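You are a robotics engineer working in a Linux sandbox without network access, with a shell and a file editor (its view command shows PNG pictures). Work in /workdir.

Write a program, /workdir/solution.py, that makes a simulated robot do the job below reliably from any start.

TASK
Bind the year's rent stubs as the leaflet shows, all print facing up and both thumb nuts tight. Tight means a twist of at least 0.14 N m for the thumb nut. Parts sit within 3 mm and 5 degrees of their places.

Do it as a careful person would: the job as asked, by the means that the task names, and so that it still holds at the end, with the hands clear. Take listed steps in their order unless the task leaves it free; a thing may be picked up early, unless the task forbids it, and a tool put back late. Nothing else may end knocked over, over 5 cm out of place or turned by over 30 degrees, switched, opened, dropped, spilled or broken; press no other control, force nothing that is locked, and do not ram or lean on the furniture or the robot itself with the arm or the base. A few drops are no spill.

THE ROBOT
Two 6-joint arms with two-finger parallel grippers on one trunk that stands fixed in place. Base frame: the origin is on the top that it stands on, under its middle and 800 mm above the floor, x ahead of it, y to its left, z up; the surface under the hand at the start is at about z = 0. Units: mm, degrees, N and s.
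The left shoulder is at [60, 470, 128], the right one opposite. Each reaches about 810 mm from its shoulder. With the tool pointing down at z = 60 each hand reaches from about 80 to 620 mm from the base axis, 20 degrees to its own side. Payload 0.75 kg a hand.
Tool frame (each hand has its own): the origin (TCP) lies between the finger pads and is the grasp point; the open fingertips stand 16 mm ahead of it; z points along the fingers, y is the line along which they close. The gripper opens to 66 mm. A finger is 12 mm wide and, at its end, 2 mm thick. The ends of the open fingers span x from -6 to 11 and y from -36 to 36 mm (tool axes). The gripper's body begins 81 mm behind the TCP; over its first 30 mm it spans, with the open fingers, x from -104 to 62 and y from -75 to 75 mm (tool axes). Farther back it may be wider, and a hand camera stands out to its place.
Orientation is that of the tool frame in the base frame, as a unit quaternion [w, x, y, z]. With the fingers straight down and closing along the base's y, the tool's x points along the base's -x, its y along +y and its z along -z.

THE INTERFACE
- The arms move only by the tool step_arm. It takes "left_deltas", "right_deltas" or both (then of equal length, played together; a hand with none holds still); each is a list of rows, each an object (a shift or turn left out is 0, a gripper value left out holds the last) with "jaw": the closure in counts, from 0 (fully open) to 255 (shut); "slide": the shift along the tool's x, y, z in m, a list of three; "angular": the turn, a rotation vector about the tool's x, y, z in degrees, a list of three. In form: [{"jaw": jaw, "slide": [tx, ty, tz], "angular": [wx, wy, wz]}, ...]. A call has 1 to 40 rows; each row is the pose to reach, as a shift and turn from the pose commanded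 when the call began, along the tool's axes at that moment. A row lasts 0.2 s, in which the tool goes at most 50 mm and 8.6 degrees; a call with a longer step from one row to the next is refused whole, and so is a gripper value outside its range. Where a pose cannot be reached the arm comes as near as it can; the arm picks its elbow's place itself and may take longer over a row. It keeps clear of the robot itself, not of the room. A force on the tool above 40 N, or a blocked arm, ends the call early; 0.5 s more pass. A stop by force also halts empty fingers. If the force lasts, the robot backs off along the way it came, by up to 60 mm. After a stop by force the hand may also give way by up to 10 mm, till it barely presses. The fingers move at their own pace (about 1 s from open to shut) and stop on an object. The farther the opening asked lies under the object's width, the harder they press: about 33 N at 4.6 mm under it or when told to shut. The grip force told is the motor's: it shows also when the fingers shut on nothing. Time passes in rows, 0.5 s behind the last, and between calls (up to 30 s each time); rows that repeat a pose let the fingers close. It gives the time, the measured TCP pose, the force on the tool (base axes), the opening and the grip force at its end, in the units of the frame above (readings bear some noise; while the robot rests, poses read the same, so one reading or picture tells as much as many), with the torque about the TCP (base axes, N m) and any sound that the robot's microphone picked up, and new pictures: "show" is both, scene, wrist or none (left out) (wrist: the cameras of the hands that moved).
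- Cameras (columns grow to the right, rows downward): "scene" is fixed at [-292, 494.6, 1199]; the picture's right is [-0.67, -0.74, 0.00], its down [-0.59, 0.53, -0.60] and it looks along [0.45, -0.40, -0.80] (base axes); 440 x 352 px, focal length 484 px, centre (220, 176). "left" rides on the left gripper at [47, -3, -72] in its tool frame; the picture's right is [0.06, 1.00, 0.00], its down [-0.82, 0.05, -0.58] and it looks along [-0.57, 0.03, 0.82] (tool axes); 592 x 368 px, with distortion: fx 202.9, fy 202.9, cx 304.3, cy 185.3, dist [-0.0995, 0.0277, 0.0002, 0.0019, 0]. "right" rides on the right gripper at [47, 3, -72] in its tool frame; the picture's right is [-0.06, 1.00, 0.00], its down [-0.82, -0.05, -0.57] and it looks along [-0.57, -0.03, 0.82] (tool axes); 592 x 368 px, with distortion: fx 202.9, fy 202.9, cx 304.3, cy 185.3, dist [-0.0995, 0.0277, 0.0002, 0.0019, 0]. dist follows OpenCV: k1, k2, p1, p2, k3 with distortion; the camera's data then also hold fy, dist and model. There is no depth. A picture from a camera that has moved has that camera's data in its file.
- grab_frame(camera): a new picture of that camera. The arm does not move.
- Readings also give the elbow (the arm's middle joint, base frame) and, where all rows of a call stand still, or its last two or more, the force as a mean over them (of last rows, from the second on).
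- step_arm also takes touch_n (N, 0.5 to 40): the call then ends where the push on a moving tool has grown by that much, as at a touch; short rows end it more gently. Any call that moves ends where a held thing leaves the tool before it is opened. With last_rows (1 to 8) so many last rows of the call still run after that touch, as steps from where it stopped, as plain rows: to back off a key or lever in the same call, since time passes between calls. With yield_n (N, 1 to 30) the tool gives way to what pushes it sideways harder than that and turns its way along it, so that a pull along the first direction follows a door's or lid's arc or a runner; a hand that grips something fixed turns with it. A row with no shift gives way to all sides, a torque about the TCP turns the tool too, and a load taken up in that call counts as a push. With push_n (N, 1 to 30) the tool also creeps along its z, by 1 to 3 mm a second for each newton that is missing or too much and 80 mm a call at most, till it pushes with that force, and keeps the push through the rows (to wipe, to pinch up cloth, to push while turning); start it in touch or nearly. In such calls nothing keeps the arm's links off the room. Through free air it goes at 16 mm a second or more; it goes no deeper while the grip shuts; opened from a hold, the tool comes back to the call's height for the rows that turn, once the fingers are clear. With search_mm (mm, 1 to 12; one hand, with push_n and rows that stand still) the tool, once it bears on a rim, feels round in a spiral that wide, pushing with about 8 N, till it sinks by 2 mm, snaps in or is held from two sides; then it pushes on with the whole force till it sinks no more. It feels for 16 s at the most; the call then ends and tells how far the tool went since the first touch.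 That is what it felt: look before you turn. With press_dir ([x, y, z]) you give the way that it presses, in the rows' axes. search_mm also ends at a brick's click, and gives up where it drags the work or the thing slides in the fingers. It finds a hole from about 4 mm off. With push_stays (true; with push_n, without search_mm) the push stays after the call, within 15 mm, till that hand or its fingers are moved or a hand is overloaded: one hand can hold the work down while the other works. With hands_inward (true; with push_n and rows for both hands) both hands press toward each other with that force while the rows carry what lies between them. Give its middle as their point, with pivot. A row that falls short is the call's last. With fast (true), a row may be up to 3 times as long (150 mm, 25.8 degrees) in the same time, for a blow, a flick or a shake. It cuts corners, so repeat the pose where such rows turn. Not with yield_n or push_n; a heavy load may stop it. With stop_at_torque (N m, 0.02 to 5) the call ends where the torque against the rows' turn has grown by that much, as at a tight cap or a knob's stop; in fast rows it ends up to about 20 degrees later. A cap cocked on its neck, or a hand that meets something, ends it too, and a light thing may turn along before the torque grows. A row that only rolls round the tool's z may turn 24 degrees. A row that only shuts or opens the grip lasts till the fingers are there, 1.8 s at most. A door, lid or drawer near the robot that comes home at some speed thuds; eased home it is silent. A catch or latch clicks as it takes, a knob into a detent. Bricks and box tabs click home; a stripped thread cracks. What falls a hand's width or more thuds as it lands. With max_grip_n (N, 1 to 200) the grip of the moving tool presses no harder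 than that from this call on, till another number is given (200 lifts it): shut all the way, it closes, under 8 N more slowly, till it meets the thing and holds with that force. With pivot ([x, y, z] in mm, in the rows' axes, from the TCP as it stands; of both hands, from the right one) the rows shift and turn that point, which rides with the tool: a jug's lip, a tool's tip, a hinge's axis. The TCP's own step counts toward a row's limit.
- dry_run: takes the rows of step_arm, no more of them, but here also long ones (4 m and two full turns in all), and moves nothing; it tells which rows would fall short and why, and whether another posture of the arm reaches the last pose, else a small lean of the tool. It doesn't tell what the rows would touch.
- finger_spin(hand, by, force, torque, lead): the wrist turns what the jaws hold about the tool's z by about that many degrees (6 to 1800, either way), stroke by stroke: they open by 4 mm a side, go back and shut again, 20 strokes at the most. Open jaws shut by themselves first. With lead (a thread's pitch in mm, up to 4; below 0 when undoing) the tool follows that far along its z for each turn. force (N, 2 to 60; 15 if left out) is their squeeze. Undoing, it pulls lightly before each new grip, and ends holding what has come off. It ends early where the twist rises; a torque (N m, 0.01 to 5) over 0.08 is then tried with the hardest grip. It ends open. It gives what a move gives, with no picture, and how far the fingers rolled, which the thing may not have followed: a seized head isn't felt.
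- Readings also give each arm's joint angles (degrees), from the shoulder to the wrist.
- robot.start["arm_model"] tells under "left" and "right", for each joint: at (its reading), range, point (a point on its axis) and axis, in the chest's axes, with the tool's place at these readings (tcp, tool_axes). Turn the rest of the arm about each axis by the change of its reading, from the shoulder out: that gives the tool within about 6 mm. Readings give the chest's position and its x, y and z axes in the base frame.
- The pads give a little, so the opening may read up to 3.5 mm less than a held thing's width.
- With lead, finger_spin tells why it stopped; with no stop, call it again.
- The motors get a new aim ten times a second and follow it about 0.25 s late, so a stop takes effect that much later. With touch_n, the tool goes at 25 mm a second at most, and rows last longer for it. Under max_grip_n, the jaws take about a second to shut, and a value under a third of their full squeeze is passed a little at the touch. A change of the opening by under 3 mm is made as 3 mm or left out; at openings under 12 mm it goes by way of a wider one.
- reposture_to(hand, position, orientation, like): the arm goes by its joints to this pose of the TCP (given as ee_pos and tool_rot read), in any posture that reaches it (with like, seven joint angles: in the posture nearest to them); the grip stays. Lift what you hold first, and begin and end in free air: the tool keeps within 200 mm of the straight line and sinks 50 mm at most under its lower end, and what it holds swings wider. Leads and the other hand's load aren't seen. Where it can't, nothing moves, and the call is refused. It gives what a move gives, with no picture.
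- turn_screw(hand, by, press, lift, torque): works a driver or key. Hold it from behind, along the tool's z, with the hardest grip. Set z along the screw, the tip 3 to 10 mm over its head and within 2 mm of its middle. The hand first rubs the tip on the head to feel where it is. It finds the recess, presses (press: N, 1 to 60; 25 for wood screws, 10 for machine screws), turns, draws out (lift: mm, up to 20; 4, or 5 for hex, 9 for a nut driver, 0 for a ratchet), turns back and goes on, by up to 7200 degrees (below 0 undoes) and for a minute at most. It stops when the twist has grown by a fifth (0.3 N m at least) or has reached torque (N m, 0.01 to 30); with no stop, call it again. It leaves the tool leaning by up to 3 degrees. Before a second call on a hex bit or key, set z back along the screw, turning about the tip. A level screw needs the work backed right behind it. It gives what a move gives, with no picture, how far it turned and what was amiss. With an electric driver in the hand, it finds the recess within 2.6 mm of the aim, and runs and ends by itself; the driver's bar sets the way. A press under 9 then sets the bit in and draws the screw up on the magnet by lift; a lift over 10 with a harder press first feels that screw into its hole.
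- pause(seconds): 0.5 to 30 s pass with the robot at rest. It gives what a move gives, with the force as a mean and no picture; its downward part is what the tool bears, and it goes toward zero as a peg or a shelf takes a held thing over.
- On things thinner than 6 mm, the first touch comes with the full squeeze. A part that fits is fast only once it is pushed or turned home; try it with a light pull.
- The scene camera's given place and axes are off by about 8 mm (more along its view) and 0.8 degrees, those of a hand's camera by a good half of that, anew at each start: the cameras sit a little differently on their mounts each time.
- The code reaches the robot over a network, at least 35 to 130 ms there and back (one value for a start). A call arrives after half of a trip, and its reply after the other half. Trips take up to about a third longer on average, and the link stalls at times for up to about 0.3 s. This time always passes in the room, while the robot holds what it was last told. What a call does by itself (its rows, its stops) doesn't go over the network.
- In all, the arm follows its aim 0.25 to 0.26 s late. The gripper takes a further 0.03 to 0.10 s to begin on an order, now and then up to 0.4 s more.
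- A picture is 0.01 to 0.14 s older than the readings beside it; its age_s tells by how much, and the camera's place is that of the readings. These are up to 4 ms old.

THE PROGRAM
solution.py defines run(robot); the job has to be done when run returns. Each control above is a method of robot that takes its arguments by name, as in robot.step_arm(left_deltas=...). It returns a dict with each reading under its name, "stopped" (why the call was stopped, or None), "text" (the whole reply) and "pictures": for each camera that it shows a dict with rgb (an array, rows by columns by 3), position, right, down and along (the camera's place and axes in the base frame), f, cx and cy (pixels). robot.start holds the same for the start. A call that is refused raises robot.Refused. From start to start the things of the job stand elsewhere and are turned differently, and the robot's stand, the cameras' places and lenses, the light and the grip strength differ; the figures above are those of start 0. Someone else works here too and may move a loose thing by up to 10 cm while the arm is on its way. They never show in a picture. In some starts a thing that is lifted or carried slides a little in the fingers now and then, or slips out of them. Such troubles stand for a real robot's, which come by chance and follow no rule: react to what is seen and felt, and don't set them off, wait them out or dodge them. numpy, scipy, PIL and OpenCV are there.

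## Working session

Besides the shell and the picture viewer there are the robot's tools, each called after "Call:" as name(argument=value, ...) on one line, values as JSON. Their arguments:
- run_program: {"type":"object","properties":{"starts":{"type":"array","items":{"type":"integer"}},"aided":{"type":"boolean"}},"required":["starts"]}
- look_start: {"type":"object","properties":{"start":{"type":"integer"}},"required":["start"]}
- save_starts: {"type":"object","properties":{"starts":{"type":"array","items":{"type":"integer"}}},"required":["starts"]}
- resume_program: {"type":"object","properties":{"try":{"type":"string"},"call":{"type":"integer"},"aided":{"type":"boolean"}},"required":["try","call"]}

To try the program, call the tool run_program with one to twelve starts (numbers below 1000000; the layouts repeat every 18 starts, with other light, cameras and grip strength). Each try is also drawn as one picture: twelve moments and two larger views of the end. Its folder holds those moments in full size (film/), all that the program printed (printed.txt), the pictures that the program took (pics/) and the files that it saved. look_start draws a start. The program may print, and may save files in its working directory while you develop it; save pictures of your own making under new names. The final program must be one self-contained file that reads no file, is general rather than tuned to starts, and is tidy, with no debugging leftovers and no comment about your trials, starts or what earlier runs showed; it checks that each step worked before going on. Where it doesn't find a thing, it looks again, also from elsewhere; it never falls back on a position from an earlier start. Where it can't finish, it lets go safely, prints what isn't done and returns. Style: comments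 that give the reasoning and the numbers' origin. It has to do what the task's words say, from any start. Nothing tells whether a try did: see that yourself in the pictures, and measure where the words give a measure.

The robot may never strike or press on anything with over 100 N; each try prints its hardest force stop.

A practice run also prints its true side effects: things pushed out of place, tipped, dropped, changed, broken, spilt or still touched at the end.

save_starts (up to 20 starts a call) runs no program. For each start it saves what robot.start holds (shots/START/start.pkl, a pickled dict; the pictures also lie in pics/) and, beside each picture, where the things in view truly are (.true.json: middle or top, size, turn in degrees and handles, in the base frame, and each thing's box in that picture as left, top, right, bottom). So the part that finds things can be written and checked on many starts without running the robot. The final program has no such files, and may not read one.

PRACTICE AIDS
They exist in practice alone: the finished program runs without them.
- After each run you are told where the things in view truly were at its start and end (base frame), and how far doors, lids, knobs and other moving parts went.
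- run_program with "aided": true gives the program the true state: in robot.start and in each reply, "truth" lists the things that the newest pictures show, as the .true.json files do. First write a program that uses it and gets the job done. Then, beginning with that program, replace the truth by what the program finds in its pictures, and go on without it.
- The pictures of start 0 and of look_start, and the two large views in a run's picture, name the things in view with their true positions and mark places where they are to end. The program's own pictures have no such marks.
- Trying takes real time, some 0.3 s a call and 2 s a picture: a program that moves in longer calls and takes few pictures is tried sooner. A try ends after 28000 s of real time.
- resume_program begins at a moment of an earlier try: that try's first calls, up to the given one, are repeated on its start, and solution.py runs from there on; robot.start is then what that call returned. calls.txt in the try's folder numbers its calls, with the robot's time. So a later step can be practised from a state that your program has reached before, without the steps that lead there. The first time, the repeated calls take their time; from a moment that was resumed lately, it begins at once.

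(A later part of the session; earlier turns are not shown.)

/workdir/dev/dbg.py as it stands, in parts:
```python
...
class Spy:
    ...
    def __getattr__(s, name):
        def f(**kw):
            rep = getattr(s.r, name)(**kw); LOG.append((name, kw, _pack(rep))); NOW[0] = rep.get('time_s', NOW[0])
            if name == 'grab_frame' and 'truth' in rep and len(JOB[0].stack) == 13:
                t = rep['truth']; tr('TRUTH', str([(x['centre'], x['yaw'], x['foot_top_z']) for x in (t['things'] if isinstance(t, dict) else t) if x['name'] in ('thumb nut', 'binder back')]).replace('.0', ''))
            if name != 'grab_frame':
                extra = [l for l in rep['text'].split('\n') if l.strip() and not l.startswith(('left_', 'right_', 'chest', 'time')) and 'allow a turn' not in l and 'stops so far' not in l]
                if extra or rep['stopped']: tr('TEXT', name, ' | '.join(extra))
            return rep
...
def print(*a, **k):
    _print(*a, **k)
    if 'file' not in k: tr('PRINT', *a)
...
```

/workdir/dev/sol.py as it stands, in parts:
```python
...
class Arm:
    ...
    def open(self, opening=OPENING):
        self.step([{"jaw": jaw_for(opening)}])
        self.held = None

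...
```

```bash
cd /workdir; (head -22 runs/025_start0/trace.txt; tail -n +23 runs/025_start0/trace.txt | grep -v "move\|fit") | sed 's/thumb nut/nut/g; s/binder //g; s/; the commanded.*//' | cut -c1-140
```

```text
   1  596.2    move l [220. 300. 180.] err [-0.69  0.5  -1.95  0.33  0.19 -0.18] F [-3.9, 4.1, -2.4] w 40.6 
   2  597.2    move r [ 220. -300.  180.] err [-0.03  0.19  1.52  0.34 -0.38  0.01] F [2.2, 2.2, -1.5] w 65.9 
   2  597.2 == tighten ['right', 'right nut']
   2  597.2 == hold_down ['left']
   3  600.5    move l [215.   1. 115.] err [-3.67  3.81 -5.75  0.81  0.31 -0.47] F [-2.2, 8.4, -1.3] w 65.6 
   4  600.5 TRUTH [([198, 5, 37], -93, [0, 75]), ([215, 45, 71], -106, [64, 78]), ([211, -35, 75], -91, [68, 82])]
   4  600.5 v0 search cover [200.43   7.71 -92.73] match 0.53
   4  600.5 v0 fit clamp bar z 63.4 d [-0.01 -1.14 -0.   -0.    0.   -0.31] share 1.00
   5  604.9    move l [283. 127. 119.] err [ 1.59  0.36 -1.97  0.03 -0.23 -0.42] F [1.0, -1.2, 2.6] w 0.0 
   6  607.2    move l [234.  83.  26.] err [-0.86 -1.13 -0.93  0.04 -0.12 -0.28] F [0.8, -0.9, 2.4] w 0.0 
   7  608.0    move l [234.  83.  26.] err [-0.13 -0.11 -1.64  0.03 -0.06 -0.17] F [5.0, -4.6, -3.4] w 0.0 
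   8  610.1    move l [232.  81.  16.] err [ 0.32 -1.27  6.48 -0.52 -0.41 -0.37] F [-0.5, 5.5, 11.5] w 0.0 
   9  613.3    move r [214.   7. 115.] err [-2.37 -2.76 -2.35 -0.42  0.03 -0.07] F [-2.6, -8.5, -0.7] w 65.9 
  10  613.3 TRUTH [([198, 5, 37], -93, [0, 75]), ([215, 44, 71], -106, [64, 78]), ([211, -36, 75], -91, [68, 82])]
  10  613.3 v1 search cover [201.29   7.85 -93.03] match 0.55
  10  613.3 v1 fit clamp bar z 63.4 d [ 1.31 -0.89 -0.   -0.   -0.    0.07] share 1.00
  11  615.0    move r [213. -34. 113.] err [-0.46  0.98 -1.19  0.26 -0.29  0.21] F [1.9, 10.6, 0.3] w 42.2 
  12  617.2    roll -165 -> -164.0 twist -0.07 push 1.2 w 39.2 [214.32 -30.12 109.48] 
  13  617.2 TRUTH [([198, 5, 37], -93, [0, 75]), ([215, 44, 71], -106, [64, 78]), ([211, -36, 75], -91, [68, 82])]
  13  617.2 v2 fit right nut z 81.6 d [ 1.51 -0.64  0.   -0.   -0.    0.  ] share 0.58
  14  618.2    move r [213. -36.  89.] err [ 0.13  1.74  1.03  0.55 -0.37  0.3 ] F [1.0, 1.0, 2.5] w 39.2 
  15  619.0    move r [213. -36.  89.] err [ 0.18  0.94 -1.38 -0.11 -0.05 -0.07] F [-3.5, -8.5, -1.7] w 39.2 
  16  620.8    shut 21.0
  17  622.6    roll -55 -> -55.5 twist 0.13 push -0.2 w 21.0 [213.87 -35.73  87.45] 
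  18  624.5    roll 55 -> 54.4 twist 0.15 push -1.4 w 21.0 [212.86 -35.53  87.24] 
  19  626.3    roll 165 -> 164.8 twist 0.09 push -1.0 w 21.0 [213.6  -34.48  87.23] 
  21  631.8    roll -165 -> -163.9 twist -0.10 push -1.9 w 39.8 [214.   -34.74  97.57] 
  22  631.8 TRUTH [([198, 4, 37], -93, [0, 75]), ([215, 43, 71], -106, [64, 78]), ([211, -37, 74], -61, [67, 81])]
  26  636.4    shut 19.5
  27  638.2    roll -55 -> -55.3 twist 0.11 push -0.2 w 19.5 [212.78 -35.25  88.49] 
  28  640.2    roll 55 -> 54.7 twist 0.14 push 0.0 w 19.5 [213.46 -35.8   88.43] 
  29  642.0    roll 165 -> 164.5 twist 0.07 push 2.1 w 19.5 [212.3 -37.1  88.1] 
  31  646.9    roll -165 -> -164.2 twist -0.07 push -2.1 w 40.6 [213.1  -37.54  96.35] 
  32  646.9 TRUTH [([198, 4, 37], -93, [0, 75]), ([215, 43, 71], -106, [64, 78]), ([210, -37, 73], -31, [66, 80])]
  35  650.6    shut 20.6
  36  652.9    roll -55 -> -55.5 twist 0.13 push -1.5 w 19.5 [213.68 -37.68  86.62] 
  37  654.8    roll 55 -> 54.6 twist 0.11 push -3.9 w 19.5 [212.19 -36.49  86.53] 
  38  656.6    roll 165 -> 164.6 twist 0.08 push -5.2 w 19.5 [212.34 -35.2   86.25] 
  40  661.7    roll -165 -> -164.0 twist -0.06 push -1.7 w 40.6 [212.2  -35.99  94.41] 
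  41  661.7 TRUTH [([197, 3, 37], -93, [0, 75]), ([215, 42, 71], -106, [64, 78]), ([210, -38, 72], 12, [65, 79])]
  44  665.3    shut 21.0
  45  667.6    roll -55 -> -55.0 twist 0.09 push -0.3 w 19.7 [210.63 -36.22  86.44] 
  46  669.5    roll 55 -> 54.4 twist 0.17 push 0.5 w 19.5 [210.81 -36.75  86.49] 
  47  671.3    roll 165 -> 164.6 twist 0.09 push 0.9 w 19.5 [209.53 -38.23  86.38] 
  49  676.4    roll -165 -> -164.0 twist -0.04 push -2.6 w 39.7 [210.06 -37.74  95.96] 
  50  676.4 TRUTH [([196, 3, 37], -94, [0, 75]), ([214, 42, 71], -107, [64, 78]), ([208, -38, 72], 59, [65, 79])]
  53  680.0    shut 20.6
  54  681.9    roll -55 -> -55.5 twist 0.14 push -0.4 w 19.7 [207.39 -36.61  85.65] 
  55  683.7    roll 55 -> 54.5 twist 0.14 push 0.5 w 19.7 [207.73 -37.66  85.41] 
  56  685.6    roll 165 -> 164.4 twist 0.10 push 4.0 w 19.7 [205.87 -39.88  85.44] 
  58  690.4    roll -165 -> -164.0 twist -0.08 push -4.5 w 39.7 [206.24 -40.71  93.98] 
  59  690.4 TRUTH [([193, 3, 37], -95, [0, 75]), ([212, 41, 71], -108, [64, 78]), ([204, -39, 71], 104, [64, 78])]
  62  694.1    shut 20.8
  63  695.9    roll -55 -> -55.4 twist 0.13 push -5.1 w 19.7 [204.09 -36.49  84.42] 
  64  697.8    roll 55 -> 54.9 twist 0.11 push -2.8 w 19.7 [205.06 -37.42  84.36] 
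  65  699.7    roll 165 -> 164.5 twist 0.10 push 2.8 w 19.7 [203.55 -39.8   84.04] 
  67  704.5    roll -165 -> -164.0 twist -0.08 push -2.3 w 39.7 [203.97 -39.59  93.9 ] 
  68  704.5 TRUTH [([191, 3, 37], -96, [0, 75]), ([211, 41, 71], -109, [64, 78]), ([202, -38, 70], 150, [63, 77])]
  70  707.4    shut 20.8
  71  709.2    roll -55 -> -55.6 twist 0.12 push -5.4 w 19.7 [201.73 -36.62  83.62] 
  72  711.0    roll 55 -> 54.6 twist 0.18 push -5.6 w 19.7 [202.3  -37.36  83.66] 
  73  712.9    roll 165 -> 164.1 twist 0.28 push -0.4 w 19.8 [199.69 -39.05  83.65] 
  75  717.7    roll -165 -> -164.2 twist -0.11 push -3.1 w 39.7 [199.69 -38.96  91.73] 
  76  717.7 TRUTH [([189, 4, 37], -98, [0, 75]), ([209, 41, 71], -111, [64, 78]), ([198, -38, 70], -163, [63, 77])]
  78  720.1    shut 20.5
  79  722.0    roll -55 -> -56.1 twist 0.41 push -5.4 w 20.2 [194.05 -35.41  82.77] 
  80  724.3 TEXT step_arm stopped in row 6 (right hand): the held thing left the tool
  80  724.3    roll 55 -> 55.0 twist -0.01 push -0.3 w 0.0 [186.87 -38.41  82.45] STOPPED
  81  726.1    roll 165 -> 164.2 twist 0.04 push 0.6 w 0.0 [185.39 -37.1   82.68] 
  83  731.6    roll -165 -> -165.0 twist -0.08 push -0.4 w 40.0 [180.69 -35.7   92.39] 
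  84  731.6 TRUTH [([203, 7, 37], -93, [0, 75]), ([220, 46, 71], -106, [64, 78]), ([216, -34, 69], 120, [62, 77])]
  86  734.0    shut 0.0
  91  743.4 TRUTH [([203, 7, 37], -93, [0, 75]), ([220, 46, 71], -106, [64, 78]), ([216, -34, 69], 120, [62, 77])]
  91  743.4 v11 search cover [206.33   8.56 -92.96] match 0.54
  93  747.2    roll -165 -> -164.3 twist -0.05 push 2.1 w 40.0 [218.65 -32.03 103.92] 
  94  747.2 TRUTH [([203, 7, 37], -93, [0, 75]), ([220, 46, 71], -106, [64, 78]), ([216, -34, 69], 120, [62, 77])]
  98  751.3    shut 19.4
  99  753.5 TEXT step_arm stopped in row 6 (right hand): the held thing left the tool
  99  753.5    roll -55 -> -77.6 twist 0.02 push 2.2 w 0.0 [219.46 -33.09  86.42] STOPPED
 100  755.6    roll 55 -> 54.0 twist 0.06 push 2.1 w 0.0 [223.02 -35.3   86.48] 
 101  757.4    roll 165 -> 164.1 twist 0.10 push -1.1 w 0.0 [222.57 -36.16  86.24] 
 103  762.7    roll -165 -> -164.6 twist -0.08 push -1.7 w 40.0 [228.66 -39.82  92.1 ] 
 104  762.7 TRUTH [([202, 10, 37], -123, [0, 75]), ([236, 35, 71], -136, [64, 78]), ([193, -32, 69], 89, [62, 77])]
 108  767.1    shut 0.0
 113  776.1 TRUTH [([199, 11, 37], -125, [0, 75]), ([234, 35, 71], -138, [64, 78]), ([188, -30, 69], 87, [62, 77])]
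 113  776.1 v14 search cover [ 201.35   11.88 -122.87] match 0.50
 117  787.7 PRINT cpu 2
```

```bash
cd /workdir
cat > /tmp/a.py <<'E'
import pickle,glob
for f in sorted(glob.glob('/workdir/runs/01[2-7]*/log.pkl')):
    try: L=pickle.load(open(f,'rb'))[0]
    except Exception as e: continue
    print(f.split('/')[3],[max(r.get(a+'_finger_force',0) for n,k,r in L) for a in('left','right')],end='; ')
E
python /tmp/a.py
```

```text
012_start0 [19.2, 33.3]; 012_start14 [33.1, 0.2]; 013_start0 [18.3, 32.6]; 013_start14 [33.4, 0.2]; 013_start4 [32.9, 0.2]; 014_start0 [0.1, 0.1]; 015_start0 [18.8, 9.9]; 016_start0 [18.2, 33.3]; 016_start14 [33.1, 9.7]; 016_start4 [33.3, 9.9]; 017_start0 [19.0, 33.1]; 017_start13 [18.1, 26.2]; 017_start4 [33.3, 0.2]; 017_start9 [21.0, 30.1]; 
```

```bash
cd /workdir && ls && wc -l src/*.py && cat mk.sh
```

```text
__pycache__
dev
mk.sh
pics
runs
shots
solution.py
src
start0
   70 src/a_head.py
  123 src/b_things.py
  229 src/c_arm.py
  217 src/d_vision.py
  528 src/e_job.py
 1167 total
#!/bin/bash
# builds dev/sol.py (clean) and solution.py (with dev/dbg.py unless "final")
cd /workdir; cat src/[a-z]_*.py > dev/sol.py
if [ "$1" = final ]; then cp dev/sol.py solution.py; else cat dev/sol.py dev/dbg.py $1 > solution.py; fi
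python -m py_compile solution.py
```

```bash
cd /workdir && cat src/a_head.py src/b_things.py src/c_arm.py
```

```text
"""Binds the year's rent stubs."""

from dataclasses import dataclass, replace

import cv2
import numpy as np
from numpy.linalg import inv, norm
from scipy.optimize import least_squares
from scipy.spatial.transform import Rotation


class Stuck(Exception):
    """A step has failed for good; the message says which."""


# ---------------------------------------------------------------- geometry
# Poses are 4 x 4 matrices. Lengths are in mm and angles in degrees.

def pose(shift=(0, 0, 0), turn=(0, 0, 0)):
    result = np.eye(4)
    result[:3, :3] = cv2.Rodrigues(np.radians(np.array(turn, float)))[0]
    result[:3, 3] = shift
    return result


def turn_of(frame):
    """The rotation vector of a pose."""
    return Rotation.from_matrix(frame[:3, :3]).as_rotvec(degrees=True)


def gap(start, end):
    """Shift and turn from one pose to another, in the base's axes."""
    return np.r_[end[:3, 3] - start[:3, 3], turn_of(end[:3, :3] @ start[:3, :3].T)]


def nudged(frame, shift=(0, 0, 0), turn=(0, 0, 0)):
    """A pose shifted, and turned about its own origin, in the base's axes."""
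    result = pose(turn=turn) @ frame
    result[:3, 3] = frame[:3, 3] + shift
    return result


def level(x, y, z, yaw):
    return pose((x, y, z), (0, 0, yaw))


def yaw_of(frame):
    return np.degrees(np.arctan2(frame[1, 0], frame[0, 0]))


def wrapped(angle):
    return (angle + 180) % 360 - 180


def carry(frame, points):
    return np.asarray(points, float) @ frame[:3, :3].T + frame[:3, 3]


def unit(vectors):
    return vectors / (norm(vectors, axis=-1, keepdims=True) + 1e-12)


def box(frame, low, high):
    """A box as a solid: rows [n, d] such that n.p + d <= 0 holds inside."""
    return np.c_[np.r_[np.eye(3), -np.eye(3)], np.r_[np.negative(high), low]] @ inv(frame)


DOWN = pose(turn=(0, 180, 0))   # the tool pointing down, seen from a level frame
HALF_TURN = pose(turn=(0, 0, 180))


# -------------------------------------------------------------- the things
# Sizes were measured in the hand cameras' pictures. A thing's frame lies in the
# middle of its top face, x along it, y toward its holes.

WOOD, GREY, PINK, MAROON, YELLOW, BRASS, GREEN, BLUE = range(8)

BOARD_TOP = 8.0
POST_X, POST_Y = 40.0, 15.0     # posts and holes lie at (+-POST_X, POST_Y)
POST_LENGTH = 69.0              # above the back
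NUT_SLIDE, PITCH = 7.4, 0.8     # a nut slides so far down its post, then the M5 thread takes it
TIPS = np.array([(x, POST_Y, POST_LENGTH) for x in (-POST_X, POST_X)])


@dataclass(eq=False)
class Thing:
    name: str
    colour: int
    size: tuple                 # length, width, thickness
    top: float                  # height of its top face where it is laid out
    side: int                   # laid out left (1) or right (-1) of the binder
    labels: tuple = ()          # white or grey fields: x from, x to, y from, y to
    tab: tuple = None           # index tab, likewise
    seat: tuple = (0, 0)        # where its middle belongs, over the back
    pose: np.ndarray = None     # where it was last seen

    @property
    def outline(self):
        length, width, _ = self.size
        return -length / 2, length / 2, -width / 2, width / 2

    @property
    def round(self):
        return self.size[0] == self.size[1]

    @property
    def yaws(self):
        """The turns worth telling apart in a first search."""
        half = 0 if self.round else 180 if self.labels or self.tab else 90
        return -90 + np.arange(-half, half + 1, 6)

    @property
    def holes(self):
        """Their lower ends."""
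        holes = (TIPS - (*self.seat, 0)) * (1, 1, 0) - (0, 0, self.size[2])
        return holes[abs(holes[:, 0]) < self.size[0] / 2]

    def corners(self):
        x0, x1, y0, y1 = self.outline
        return np.array([(x, y, 0) for x in (x0, x1) for y in (y0, y1)])

    def solid(self, frame, margin):
        length, width, thickness = self.size
        return box(frame, np.array([-length / 2, -width / 2, -thickness]) - margin,
                   np.array([length / 2, width / 2, 0]) + margin)

    def colours_at(self, x, y):
        """Its look from above, with a rim of wood; -1 where anything may show."""
        def outside(rect):
            return np.max([rect[0] - x, x - rect[1], rect[2] - y, y - rect[3]], axis=0)
        away = np.hypot(x, y) - self.size[0] / 2 if self.round else outside(self.outline)
        if self.tab:
            away = np.minimum(away, outside(self.tab))
        # Seen at a slant, the side faces cover the ground next to the outline.
        skirt = self.size[2] / 2
        colours = np.where((away > skirt) & (away < skirt + 8), WOOD, -1)
        colours[away <= 0] = self.colour
        for label in self.labels:
            colours[outside(label) <= 0] = GREY
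        return colours

    def edges(self, eye):
        """Points where its colour ends as seen from eye, and the outward normals."""
        if self.round:
            angles = np.radians(np.arange(0, 360, 5))
            normals = np.c_[np.cos(angles), np.sin(angles), 0 * angles]
            normals = normals[normals @ eye < self.size[0]]     # a nut's side mirrors other colours
            return normals * self.size[0] / 2, normals
        points, normals = border(self.outline)
        if self.tab:
            clear = (normals[:, 0] < 1) | (points[:, 1] < self.tab[2] - 2) | (points[:, 1] > self.tab[3] + 2)
            tab_points, tab_normals = border(self.tab)
            free = tab_normals[:, 0] > -1
            points, normals = np.r_[points[clear], tab_points[free]], np.r_[normals[clear], tab_normals[free]]
        # A side that faces the eye has the same colour and ends at its lower edge.
        points[((eye - points) * normals).sum(1) > 0, 2] = -self.size[2]
        for label in self.labels:
            label_points, label_normals = border(label)
            points, normals = np.r_[points, label_points], np.r_[normals, -label_normals]
        return points, normals


class LeafletFoot(Thing):
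    """The leaflet's white lower margin, with the riser's wood before it and beside it."""

    def colours_at(self, x, y):
        colours = np.where((y > -20) & (y < 8) & (abs(x) < self.size[0] / 2 + 16), WOOD, -1)
        colours[(y >= 0) & (y < 8) & (abs(x) < self.size[0] / 2)] = GREY
        return colours


def border(rect):
    """Points round a rectangle, clear of its blurred corners, and their outward normals."""
    x0, x1, y0, y1 = rect
    xs, ys = (np.linspace(a + 2.5, b - 2.5, int((b - a) / 3)) for a, b in ((x0, x1), (y0, y1)))
    rows = [(x, y, 0, 0, n, 0) for y, n in ((y0, -1), (y1, 1)) for x in xs]
    rows += [(x, y, 0, n, 0, 0) for x, n in ((x0, -1), (x1, 1)) for y in ys]
    return np.hsplit(np.array(rows, float), 2)


def leaflet_order():
    """What goes over the posts, from the bottom up, as the leaflet shows it."""
    parts = []
    for i, (name, colour) in enumerate((("pink", PINK), ("yellow", YELLOW), ("green", GREEN), ("blue", BLUE))):
        parts.append(Thing(name + " stub block", colour, (120, 52, 11), 19.0, 1, labels=((-54, 54, -23, 7),)))
        parts.append(Thing(name + " divider", colour, (120, 52, 1.6), 16.6, -1,
                           tab=(60, 69, 13 * i - 26, 13 * i - 13)))
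    parts.append(Thing("cover", MAROON, (120, 52, 3), 18.0, -1, labels=((-39, 39, -21.5, 3),)))
    parts.append(Thing("clamp bar", GREY, (112, 14, 4), 19.0, 1, seat=(0, POST_Y)))
    for name, x in (("right", POST_X), ("left", -POST_X)):
        parts.append(Thing(name + " thumb nut", BRASS, (20.6, 20.6, 14), 22.0, 1, seat=(x, POST_Y)))
    return parts


# ----------------------------------------------------------------- the arms

JOINTS = [0, 1, 3, 4, 5, 6]     # the third of the seven readings is no joint
OPENING = 66.0
FINGERTIP = 16.0                # from the TCP along the tool
TRAVEL_HEIGHT = 120.0           # of the TCP: what it holds clears the posts by over 20 mm

# How the true arm differs from its readings, and how much to expect of each: joint
# offsets, sag per unit of lever, shift of its foot, shift and turn of its camera.
OFFSETS, SAG, FOOT, LENS_SHIFT, LENS_TURN = np.split(np.arange(19), [6, 10, 13, 16])
FAULT_SPREAD = np.r_[1.5, 1.5, 1.5, 3, 3, 4, [0.1] * 4, [6] * 3, [5] * 3, [0.5] * 3]

# Friction keeps a joint still till its aim is PLAY degrees from it (measured by stepping each
# joint to and fro). Gravity shifts that band by BIAS, and by DROOP per unit of lever.
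PLAY = np.array([0.26, 0.62, 0.45, 0.08, 0.1, 0.32])
BIAS = np.array([0, 0.25, -0.55, 0, -0.1, 0])
DROOP = np.array([0, 0.16, 0, 0, 0, 0])
LEAD = np.array([BIAS - PLAY, BIAS + PLAY])         # aim less reading, going down and going up


class Arm:
    """One arm, steered by the true pose of its tool rather than by its readings."""

    def __init__(self, robot, name):
        self.robot, self.name = robot, name
        self.side = 1 if name == "left" else -1
        start, model = robot.start, robot.start["arm_model"][name]
        chest = pose(start["chest position"])
        chest[:3, :3] = Rotation.from_matrix(np.transpose(start["chest axes"])).as_matrix()
        self.rest = np.array(model["at"])[JOINTS]
        self.limits = np.array(model["range"])[JOINTS]
        self.pivots = carry(chest, model["point"])[JOINTS]
        self.axes = unit(np.array(model["axis"])[JOINTS]) @ chest[:3, :3].T
        self.rest_tool = chest @ pose(model["tcp"], turn_of(np.transpose(model["tool_axes"])))
        self.clockwise = np.sign(self.axes[5] @ self.rest_tool[:3, 2])      # the last joint's sense
        shot = start["pictures"][name]
        lens_axes = np.transpose([shot["right"], shot["down"], shot["along"]])
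        self.lens = inv(self.rest_tool) @ pose(shot["position"], turn_of(lens_axes))
        self.faults = np.zeros(len(FAULT_SPREAD))
        self.lead = LEAD.copy()
        self.lack = self.sense = None       # of each joint in the last move
        self.held = self.grip = None        # a thing and its pose in the tool
        self.read(start)
        self.aim, self.aim_known = self.aim_for(self.q, 0), False

    def read(self, reply):
        """Joint angles come rounded to 0.1 degree, a millimetre at the tool; the pose refines them."""
        q = np.array(reply[self.name + "_joint angles"])[JOINTS]
        w, x, y, z = reply[self.name + "_tool_rot"]
        told = pose(reply[self.name + "_ee_pos"], Rotation.from_quat([x, y, z, w]).as_rotvec(degrees=True))
        tool, jacobian = self.chain(q)
        self.q = q + np.linalg.solve(jacobian.T @ jacobian + np.eye(6), jacobian.T @ gap(tool, told))
        self.width = reply[self.name + "_width"]
        self.push, self.twist = reply[self.name + "_force"][2], reply[self.name + "_ft_torque"][2]

    def chain(self, q):
        """The tool of a faultless arm, and its shift and turn per degree of each joint."""
        frame, axes, pivots = np.eye(4), [], []
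        for axis, pivot, angle in zip(self.axes, self.pivots, q - self.rest):
            axes.append(frame[:3, :3] @ axis)
            pivots.append(carry(frame, pivot))
            joint = pose(turn=axis * angle)
            joint[:3, 3] = pivot - joint[:3, :3] @ pivot
            frame = frame @ joint
        tool = frame @ self.rest_tool
        return tool, np.c_[np.radians(np.cross(axes, tool[:3, 3] - pivots)), axes].T

    def true_chain(self, q):
        bent = q + self.faults[OFFSETS]
        bent[1:5] += self.faults[SAG] * self.chain(q)[1][2, 1:5]
        tool, jacobian = self.chain(bent)
        return nudged(tool, self.faults[FOOT]), jacobian

    @property
    def tool(self):
        return self.true_chain(self.q)[0]

    @property
    def wrist(self):
        """How far the tool is rolled clockwise from the middle of its range."""
        return self.clockwise * self.q[5]

    @property
    def mount(self):
        return nudged(self.lens, self.faults[LENS_SHIFT], self.faults[LENS_TURN])

    def joints_for(self, target, q):
        """The readings, near q, at which the tool truly is at target."""
        for _ in range(25):
            tool, jacobian = self.true_chain(q)
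            step = np.linalg.solve(jacobian.T @ jacobian + 1e-4 * np.eye(6), jacobian.T @ gap(tool, target))
            q = q + step / max(1, abs(step).max() / 20)
            if abs(step).max() < 0.02:
                break
        return q

    def room(self, target):
        """How many degrees the joints have to spare at target; below 0 if it is out of reach."""
        q = wrapped(self.joints_for(target, self.rest))
        if norm(gap(self.true_chain(q)[0], target)) > 0.5 or q[2] < 25:    # the elbow is straight at 11
            return -1
        return min((q - self.limits[:, 0]).min(), (self.limits[:, 1] - q).min())

    def call(self, control, **arguments):
        reply = getattr(self.robot, control)(**arguments)
        self.read(reply)
        return reply

    def step(self, rows, **options):
        """False if the call was cut short; the arm then holds the pose that it has."""
        reply = self.call("step_arm", **{self.name + "_deltas": rows}, **options)
        if reply["stopped"] or "out of reach" in reply["text"]:
            self.aim, self.aim_known = self.aim_for(self.q, 0), False
            return False
        return True

    def path(self, targets, pace):
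        """Joint angles along straight lines through the targets, about pace mm apart."""
        path, start = [self.q], self.tool
        targets = [a for a, b in zip(targets, targets[1:]) if norm(gap(a, b)) > 1] + [targets[-1]]
        for target in targets:
            # Roll and tilt are blended apart, so that the roll goes the way the wrist allows.
            change = inv(start) @ target
            roll = np.degrees(np.arctan2(change[1, 0] - change[0, 1], change[0, 0] + change[1, 1]))
            tilt = turn_of(change @ pose(turn=(0, 0, -roll)))
            shift = target[:3, 3] - start[:3, 3]
            unrolled = self.joints_for(nudged(start @ pose(turn=tilt), shift), path[-1])[5]
            roll = self.clockwise * (wrapped(unrolled + self.clockwise * roll) - unrolled)
            count = int(max(norm(shift), 4.5 * np.hypot(norm(tilt), roll)) / pace) + 1
            shares = np.arange(1, count + 1) / count
            if count > 1 and target is targets[-1]:     # ease in, or the joints overshoot
                shares = np.r_[shares[:-1], 1 - 0.4 / count, 1 - 0.1 / count, 1]
            for share in shares:
                frame = start @ pose(turn=share * tilt) @ pose(turn=(0, 0, share * roll))
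                path.append(self.joints_for(nudged(frame, share * shift), path[-1]))
            start = target

    def aim_for(self, q, sense):
        return q + self.lead.mean(0) + sense * np.ptp(self.lead, axis=0) / 2 + DROOP * self.chain(q)[1][2]

    def reset_aim(self):
        """Rows count from the pose last commanded. At the start and after a stop it has to be set anew."""
        self.aim, self.aim_known = self.aim_for(self.q, 0), True
        tool = self.chain(self.aim)[0]
        self.call("reposture_to", hand=self.name, position=list(tool[:3, 3]), like=list(np.insert(self.aim, 2, 0)),
                  orientation=list(np.roll(Rotation.from_matrix(tool[:3, :3]).as_quat(), 1)))

    def move(self, *targets, pace=30, opening=None):
        """Goes through the targets, aiming each joint ahead by its play."""
        path, aims = self.path(targets, pace), []
        sense, turned_at = np.zeros(6), path[0]
        for q in path[1:]:
            # A joint that need not move is aimed at the middle of its play, where it keeps still.
            moved = abs(q - turned_at) > 0.03
            sense, turned_at = np.where(moved, np.sign(q - turned_at), sense), np.where(moved, q, turned_at)
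            aim = self.aim_for(q, sense)
            last = aims[-1] if aims else self.aim
            stride = gap(self.chain(last)[0], self.chain(aim)[0])
            pieces = int(max(norm(stride[:3]) / 48, norm(stride[3:]) / 8.3)) + 1    # a row's limits
            aims += list(np.linspace(last, aim, pieces + 1)[1:])
        for first in range(0, len(aims), 40):
            origin, batch = inv(self.chain(self.aim)[0]), aims[first:first + 40]
            rows, self.aim = [row(origin @ self.chain(aim)[0]) for aim in batch], batch[-1]
            if opening is not None:
                rows[0]["jaw"] = jaw_for(opening)
            if not self.step(rows):
                return False
        self.lack, self.sense = path[-1] - self.q, sense
        return True

    def roll(self, wrist, rise=0, pace=23, **options):
        """Rolls the tool about its own axis, by the last joint, to that angle.

        The other joints creep to their aims meanwhile, so these are put in the middle of their play.
        """
        origin = inv(self.chain(self.aim)[0])
        self.aim = self.aim_for(self.joints_for(nudged(self.tool, (0, 0, rise)), self.q), 0)
        first, angle = origin @ self.chain(self.aim)[0], wrist - self.clockwise * self.aim[5]
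        self.aim[5] = self.clockwise * wrist
        turns = np.linspace(0, angle, int(abs(angle) / pace) + 2)
        return self.step([row(first @ pose(turn=(0, 0, turn))) for turn in turns], **options)

    def learn(self, rate):
        """What a joint lacks after a move in free air teaches its play; at the wrist it is mostly noise."""
        sides = np.array([np.where(self.sense < 0, 1, 0.4), np.where(self.sense > 0, 1, 0.4)])
        self.lead += rate * sides * self.lack * (0.8, 1, 0.6, 0.3, 0.3, 0.4)
        self.lead = self.lead.clip(LEAD - PLAY - 0.2, LEAD + PLAY + 0.2)

    def settle(self, target, across, height, tries=4):
        """Corrects the tool in free air till it is within so many mm of target."""
        for _ in range(tries):
            error = gap(self.tool, target)
            if norm(error[:2]) + 0.5 * abs(error[5]) < across and abs(error[2]) < height or not self.move(target):
                break
            self.learn(0.6)

    def rise(self, height):
        """The pose straight above the tool, at that height at least."""
        return nudged(self.tool, (0, 0, max(0, height - self.tool[2, 3])))

    def travel(self, target, opening=None):
        """Goes up, across and down."""
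        if not self.aim_known:
            self.move(self.rise(TRAVEL_HEIGHT))
            self.reset_aim()
        over = nudged(target, (0, 0, max(0, TRAVEL_HEIGHT - target[2, 3])))
        if self.move(self.rise(TRAVEL_HEIGHT), over, target, opening=opening):
            self.learn(0.25)

    def shut(self, force):
        self.step([{"jaw": 255}] * 2, max_grip_n=force)

    def open(self, opening=OPENING):
        self.step([{"jaw": jaw_for(opening)}])
        self.held = None

    def look(self):
        return View(self, self.robot.grab_frame(camera=self.name)["pictures"][self.name])


def row(change):
    return {"slide": list(change[:3, 3] / 1000), "angular": list(turn_of(change))}


def jaw_for(opening):
    return int(round(255 * (1 - min(opening, OPENING) / OPENING)))
```

```bash
cd /workdir && cat src/d_vision.py
```

```text
# ------------------------------------------------------------------- seeing

def classify(rgb, light):
    """The colour name of each pixel. Ratios of the channels don't change in shadow.

    Typical (log R/G, log B/G): wood (0.21, -0.27), paper and steel (0.02, -0.04), pink (0.42, 0.07),
    maroon (0.55, 0.04), yellow (0.09, -0.7), brass (0.28, -1.15), green (-0.31, -0.33), blue
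    (-0.25, 0.22). The limits lie between them. Maroon is also less than half as bright as pink.
    """
    red, green, blue = np.moveaxis(np.log(rgb + np.float32(2)), -1, 0)
    a, b = red - green, blue - green
    colours = np.full(a.shape, WOOD, np.int8)
    colours[(a - b < 0.22) & (abs(a) < 0.15) & (b < 0.15)] = GREY
    reddish = (a + 0.9 * b > 0.25) & (a > 0.2)
    colours[reddish] = PINK
    colours[reddish & (green - np.log(light) < 3 * (a - 0.49) - 0.55)] = MAROON
    yellowish = (b + 1.3 * a < -0.25) & (b < -0.35) & (a > -0.1)
    colours[yellowish] = YELLOW
    colours[yellowish & (a - 0.2 * b > 0.37)] = BRASS
    colours[(a < -0.12) & (b < -0.12)] = GREEN
    colours[(a < -0.1) & (b > 0.1)] = BLUE
    return colours


def square(cell, half):
    return np.meshgrid(*[cell * np.arange(-half, half + 1)] * 2)


class View:
    """A hand camera's picture with the place that it was taken from."""

    def __init__(self, arm, shot):
        self.arm, self.q, self.width = arm, arm.q, arm.width
        self.rgb = np.ascontiguousarray(shot["rgb"])
        self.focal = np.array([shot["f"], shot["fy"]])
        self.centre = np.array([shot["cx"], shot["cy"]])
        self.distortion = shot["dist"]
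        # The upper third of the picture is free of the fingers and mostly shows wood.
        self.light = np.percentile(self.rgb[:len(self.rgb) // 3:4, ::4, 1], 60)
        self.place()

    def place(self):
        self.tool = self.arm.true_chain(self.q)[0]
        self.camera = self.tool @ self.arm.mount
        # Each finger is a wedge; these five planes enclose its outline in the pictures.
        wedge = np.array([(0, -1, 0, 0), (0, 1, 0.7, -16), (1, 0.2, 0.36, -16), (-1, 0, 0.15, -7),
                          (0, 0, 1, -FINGERTIP - 2)])
        self.solids = [wedge * (1, s, 1, 1) @ inv(self.tool @ pose((0, s * self.width / 2, 0))) for s in (1, -1)]

    def pixels(self, points):
        ray = carry(inv(self.camera), points)
        depth = np.maximum(ray[..., 2], 1)
        x, y = np.clip(ray[..., 0] / depth, -3, 3), np.clip(ray[..., 1] / depth, -3, 3)
        k1, k2, p1, p2, _ = self.distortion
        r2 = x * x + y * y
        gain = 1 + k1 * r2 + k2 * r2 * r2 + 2 * p1 * y + 2 * p2 * x
        return np.stack([x * gain + p2 * r2, y * gain + p1 * r2], -1) * self.focal + self.centre

    def sees(self, points):
        """Which points lie in the picture with none of the known solids in the way."""
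        pixels, eye = self.pixels(points), self.camera[:3, 3]
        seen = ((pixels > 3) & (pixels < np.array(self.rgb.shape[1::-1]) - 4)).all(-1)
        for solid in self.solids:
            slope = (points - eye) @ solid[:, :3].T + 1e-9
            cut = -(solid[:, :3] @ eye + solid[:, 3]) / slope
            seen &= np.where(slope < 0, cut, 0).max(-1).clip(0) >= np.where(slope > 0, cut, 1).min(-1).clip(None, 1)
        return seen

    def sample(self, pixels):
        grid = pixels.reshape(len(pixels), -1, 2).astype(np.float32)
        values = cv2.remap(self.rgb, grid, None, cv2.INTER_LINEAR, borderMode=cv2.BORDER_REPLICATE)
        return values.reshape(pixels.shape[:-1] + (3,)).astype(np.float32)

    def search(self, thing, around, reach, yaws):
        """The level pose, at the height of around, whose look matches best, and the match (up to 1)."""
        cell = 2.0
        half = int((norm(thing.size[:2]) / 2 + 18) / cell)
        x, y = square(cell, half + int(reach / cell))
        ground = np.stack([x, y, 0 * x], -1) + around
        colours = classify(cv2.GaussianBlur(self.sample(self.pixels(ground)), (3, 3), 0.6), self.light)
        seen = self.sees(ground)
        names = sorted({WOOD, thing.colour} | ({GREY} if thing.labels else set()))
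        signs = np.stack([np.where(colours == name, 1, -1) * seen for name in names], -1).astype(np.float32)
        x, y = square(cell, half)
        best = (None, -1)
        for yaw in yaws:
            cos, sin = np.cos(np.radians(yaw)), np.sin(np.radians(yaw))
            look = thing.colours_at(cos * x + sin * y, cos * y - sin * x)
            shares = np.stack([(look == name) / (look == name).sum() for name in names], -1)
            # Each colour counts for where it belongs and against where another does.
            weights = (len(names) * shares - shares.sum(-1, keepdims=True)) / (2 * len(names) * (len(names) - 1))
            _, match, _, at = cv2.minMaxLoc(cv2.matchTemplate(signs, weights.astype(np.float32), cv2.TM_CCORR))
            if match > best[1]:
                best = (level(*ground[at[1] + half, at[0] + half], yaw), match)
        return best

    def trace(self, thing, frame, reach):
        """Seeks the thing's edges within reach pixels of where frame puts them.

        Gives the points of the thing that should show, where each was found (NaN if not) and the
        edge's normal in the picture.
        """
        points, normals = thing.edges(carry(inv(frame), self.camera[:3, 3]))
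        seen = self.sees(carry(frame, points))
        points, normals = points[seen], normals[seen]
        if not len(points):
            return points, points[:, :2], points[:, :2]
        at = self.pixels(carry(frame, points))
        along = unit(self.pixels(carry(frame, points + np.cross((0, 0, 0.1), normals))) - at)
        across = along[:, ::-1] * (-1, 1)
        steps = np.arange(-reach - 4, reach + 4.1, 0.5)
        profile = self.sample(at[:, None, None] + steps[:, None, None] * across[:, None, None]
                              + np.arange(-1.5, 2)[:, None] * along[:, None, None]).mean(2)
        kin = next((pair for pair in ((PINK, MAROON), (YELLOW, BRASS)) if thing.colour in pair), thing.colour)
        inside = np.isin(classify(profile, self.light), kin)
        windows = np.lib.stride_tricks.sliding_window_view(inside, 17, axis=1)
        score = windows[..., 3:8].mean(-1) - windows[..., 9:14].mean(-1) - 0.1 * abs(steps[8:-8]) / reach
        first = score.argmax(1)
        # The blur mixes the two colours in proportion to light, not to pixel values. The outer
        # colour's own direction is left out, so that a shadow on it doesn't shift the edge.
        light = (profile[np.arange(len(at))[:, None], first[:, None] + np.arange(17)] / 255) ** 2.2
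        inner, outer = light[:, 1:4].mean(1), unit(light[:, -4:-1].mean(1))
        key = inner - outer * (inner * outer).sum(1, keepdims=True)
        share = (light[:, 3:-3] * key[:, None]).sum(2) / ((inner * key).sum(1, keepdims=True) + 1e-9)
        offset = steps[first + 8] + (share.clip(-0.2, 1.2).sum(1) - 5.5) / 2
        offset[score.max(1) < 0.6] = np.nan
        return points, at + offset[:, None] * across, across

    def fit(self, thing, guess, spread, reaches=(7, 4, 2)):
        """The pose near guess that puts the thing's edges on the picture's, and the share of them found.

        spread is how far guess may be off: mm along, and degrees about, the thing's own axes.
        """
        change, spread, share = np.zeros(6), np.array(spread, float), 0
        for reach in reaches:
            points, found, across = self.trace(thing, guess @ pose(change[:3], change[3:]), reach)
            good = np.isfinite(found[:, 0])
            if good.sum() < 10:
                return guess, 0

            def misses(c):
                at = self.pixels(carry(guess @ pose(c[:3], c[3:]), points[good]))
                return ((at - found[good]) * across[good]).sum(1)
            for _ in range(4):
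                miss = misses(change)
                slopes = np.transpose([(misses(change + d) - miss) / 0.01 for d in 0.01 * np.eye(6)])
                weighted = slopes.T / (1 + (miss / (0.3 * reach)) ** 2)
                change = change - np.linalg.solve(weighted @ slopes + np.diag(spread ** -2),
                                                  weighted @ miss + change / spread ** 2)
            share = (abs(misses(change)) < 1).sum() / len(points)
        return guess @ pose(change[:3], change[3:]), share

    def tip(self, around, reach):
        """Where a post's tip shows in the level plane through around, and how clearly (up to 1)."""
        cell, half, eye = 0.25, 44, self.camera[:3, 3]
        x, y = square(cell, half + int(reach / cell))
        plane = np.stack([x, y, 0 * x], -1) + around
        red, green, blue = np.moveaxis(np.log(self.sample(self.pixels(plane)) + 2), -1, 0)
        grey = (1 - np.hypot(red - green, blue - green) / 0.4).clip(0, 0.85) * self.sees(plane)
        # Seen from the eye, the thread's cross-sections cover a row of discs in that plane.
        depths = np.arange(12)[:, None, None]
        shrink = depths / (eye[2] - around[2] + depths)
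        x, y = square(cell, half)
        away = (np.hypot(x - shrink * (eye - around)[0], y - shrink * (eye - around)[1])
                - (1 - shrink) * np.minimum(1.5 + depths, 2.5))
        rim = away.min(0) * np.exp(-away.min(0) ** 2 / 2) * (away.argmin(0) < len(depths) - 1)
        weights = rim.clip(None, 0) / rim.clip(None, 0).sum() - rim.clip(0) / rim.clip(0).sum()
        _, contrast, _, at = cv2.minMaxLoc(cv2.matchTemplate(grey, weights.astype(np.float32), cv2.TM_CCORR))
        found = plane[at[1] + half, at[0] + half]
        # Where a finger cuts the post off, it would seem to end there.
        return found, contrast * self.sees(found + np.array([(3, 0, 0), (-3, 0, 0), (0, 3, 0), (0, -3, 0)])).all()

    def posts(self, frame, reach):
        """The binder's pose by its two tips; None unless both show clearly."""
        tips, contrasts = zip(*[self.tip(tip, reach) for tip in carry(frame, TIPS)])
        # The farther tip is seen at a slant that blurs where it ends, so it only gives the direction.
        near, line = norm(tips - self.camera[:3, 3], axis=1).argmin(), tips[1] - tips[0]
        found = level(*tips[near], np.degrees(np.arctan2(line[1], line[0]))) @ pose(-TIPS[near])
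        return found if min(contrasts) > 0.12 and -7 < norm(line) - 2 * POST_X < 3 else None

    def clutter(self, thing, along):
        """On either side of a thing, the share of a finger's landing place that isn't bare wood."""
        shares = []
        for side in (-1, 1):
            points = carry(thing.pose, [(along + x, side * (thing.size[1] / 2 + y), 0)
                                        for x in range(-14, 15, 2) for y in range(5, 14)])
            points = points[self.sees(points)]
            shares.append(np.mean(classify(self.sample(self.pixels(points)), self.light) != WOOD) if len(points) else 0)
        return np.array(shares)


def calibrate(arms, sightings):
    """Finds the arms' faults and the things' places that explain all sightings together.

    A sighting is a view, a thing, points of that thing and the pixels where they showed.
    """
    things = list(dict.fromkeys(thing for _, thing, _, _ in sightings))
    views = list(dict.fromkeys(view for view, _, _, _ in sightings))
    count = len(arms) * len(FAULT_SPREAD)

    def misses(values):
        for arm, faults in zip(arms, values[:count].reshape(len(arms), -1)):
            arm.faults = faults * FAULT_SPREAD
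        for thing, (x, y, yaw) in zip(things, values[count:].reshape(-1, 3)):
            thing.pose = level(x, y, thing.top, yaw)
        for view in views:
            view.place()
        errors = np.concatenate([(view.pixels(carry(thing.pose, points)) - pixels).ravel()
                                 for view, thing, points, pixels in sightings]) / 0.5
        # Beyond a pixel an error counts ever less: the thing may have been moved meanwhile.
        return np.r_[errors / (1 + errors ** 2 / 4) ** 0.3, values[:count]]

    start = np.r_[np.concatenate([arm.faults / FAULT_SPREAD for arm in arms]),
                  np.ravel([(*thing.pose[:2, 3], yaw_of(thing.pose)) for thing in things])]
    return np.median(abs(misses(least_squares(misses, start, x_scale="jac", ftol=1e-3, max_nfev=25).x))) * 0.5
```

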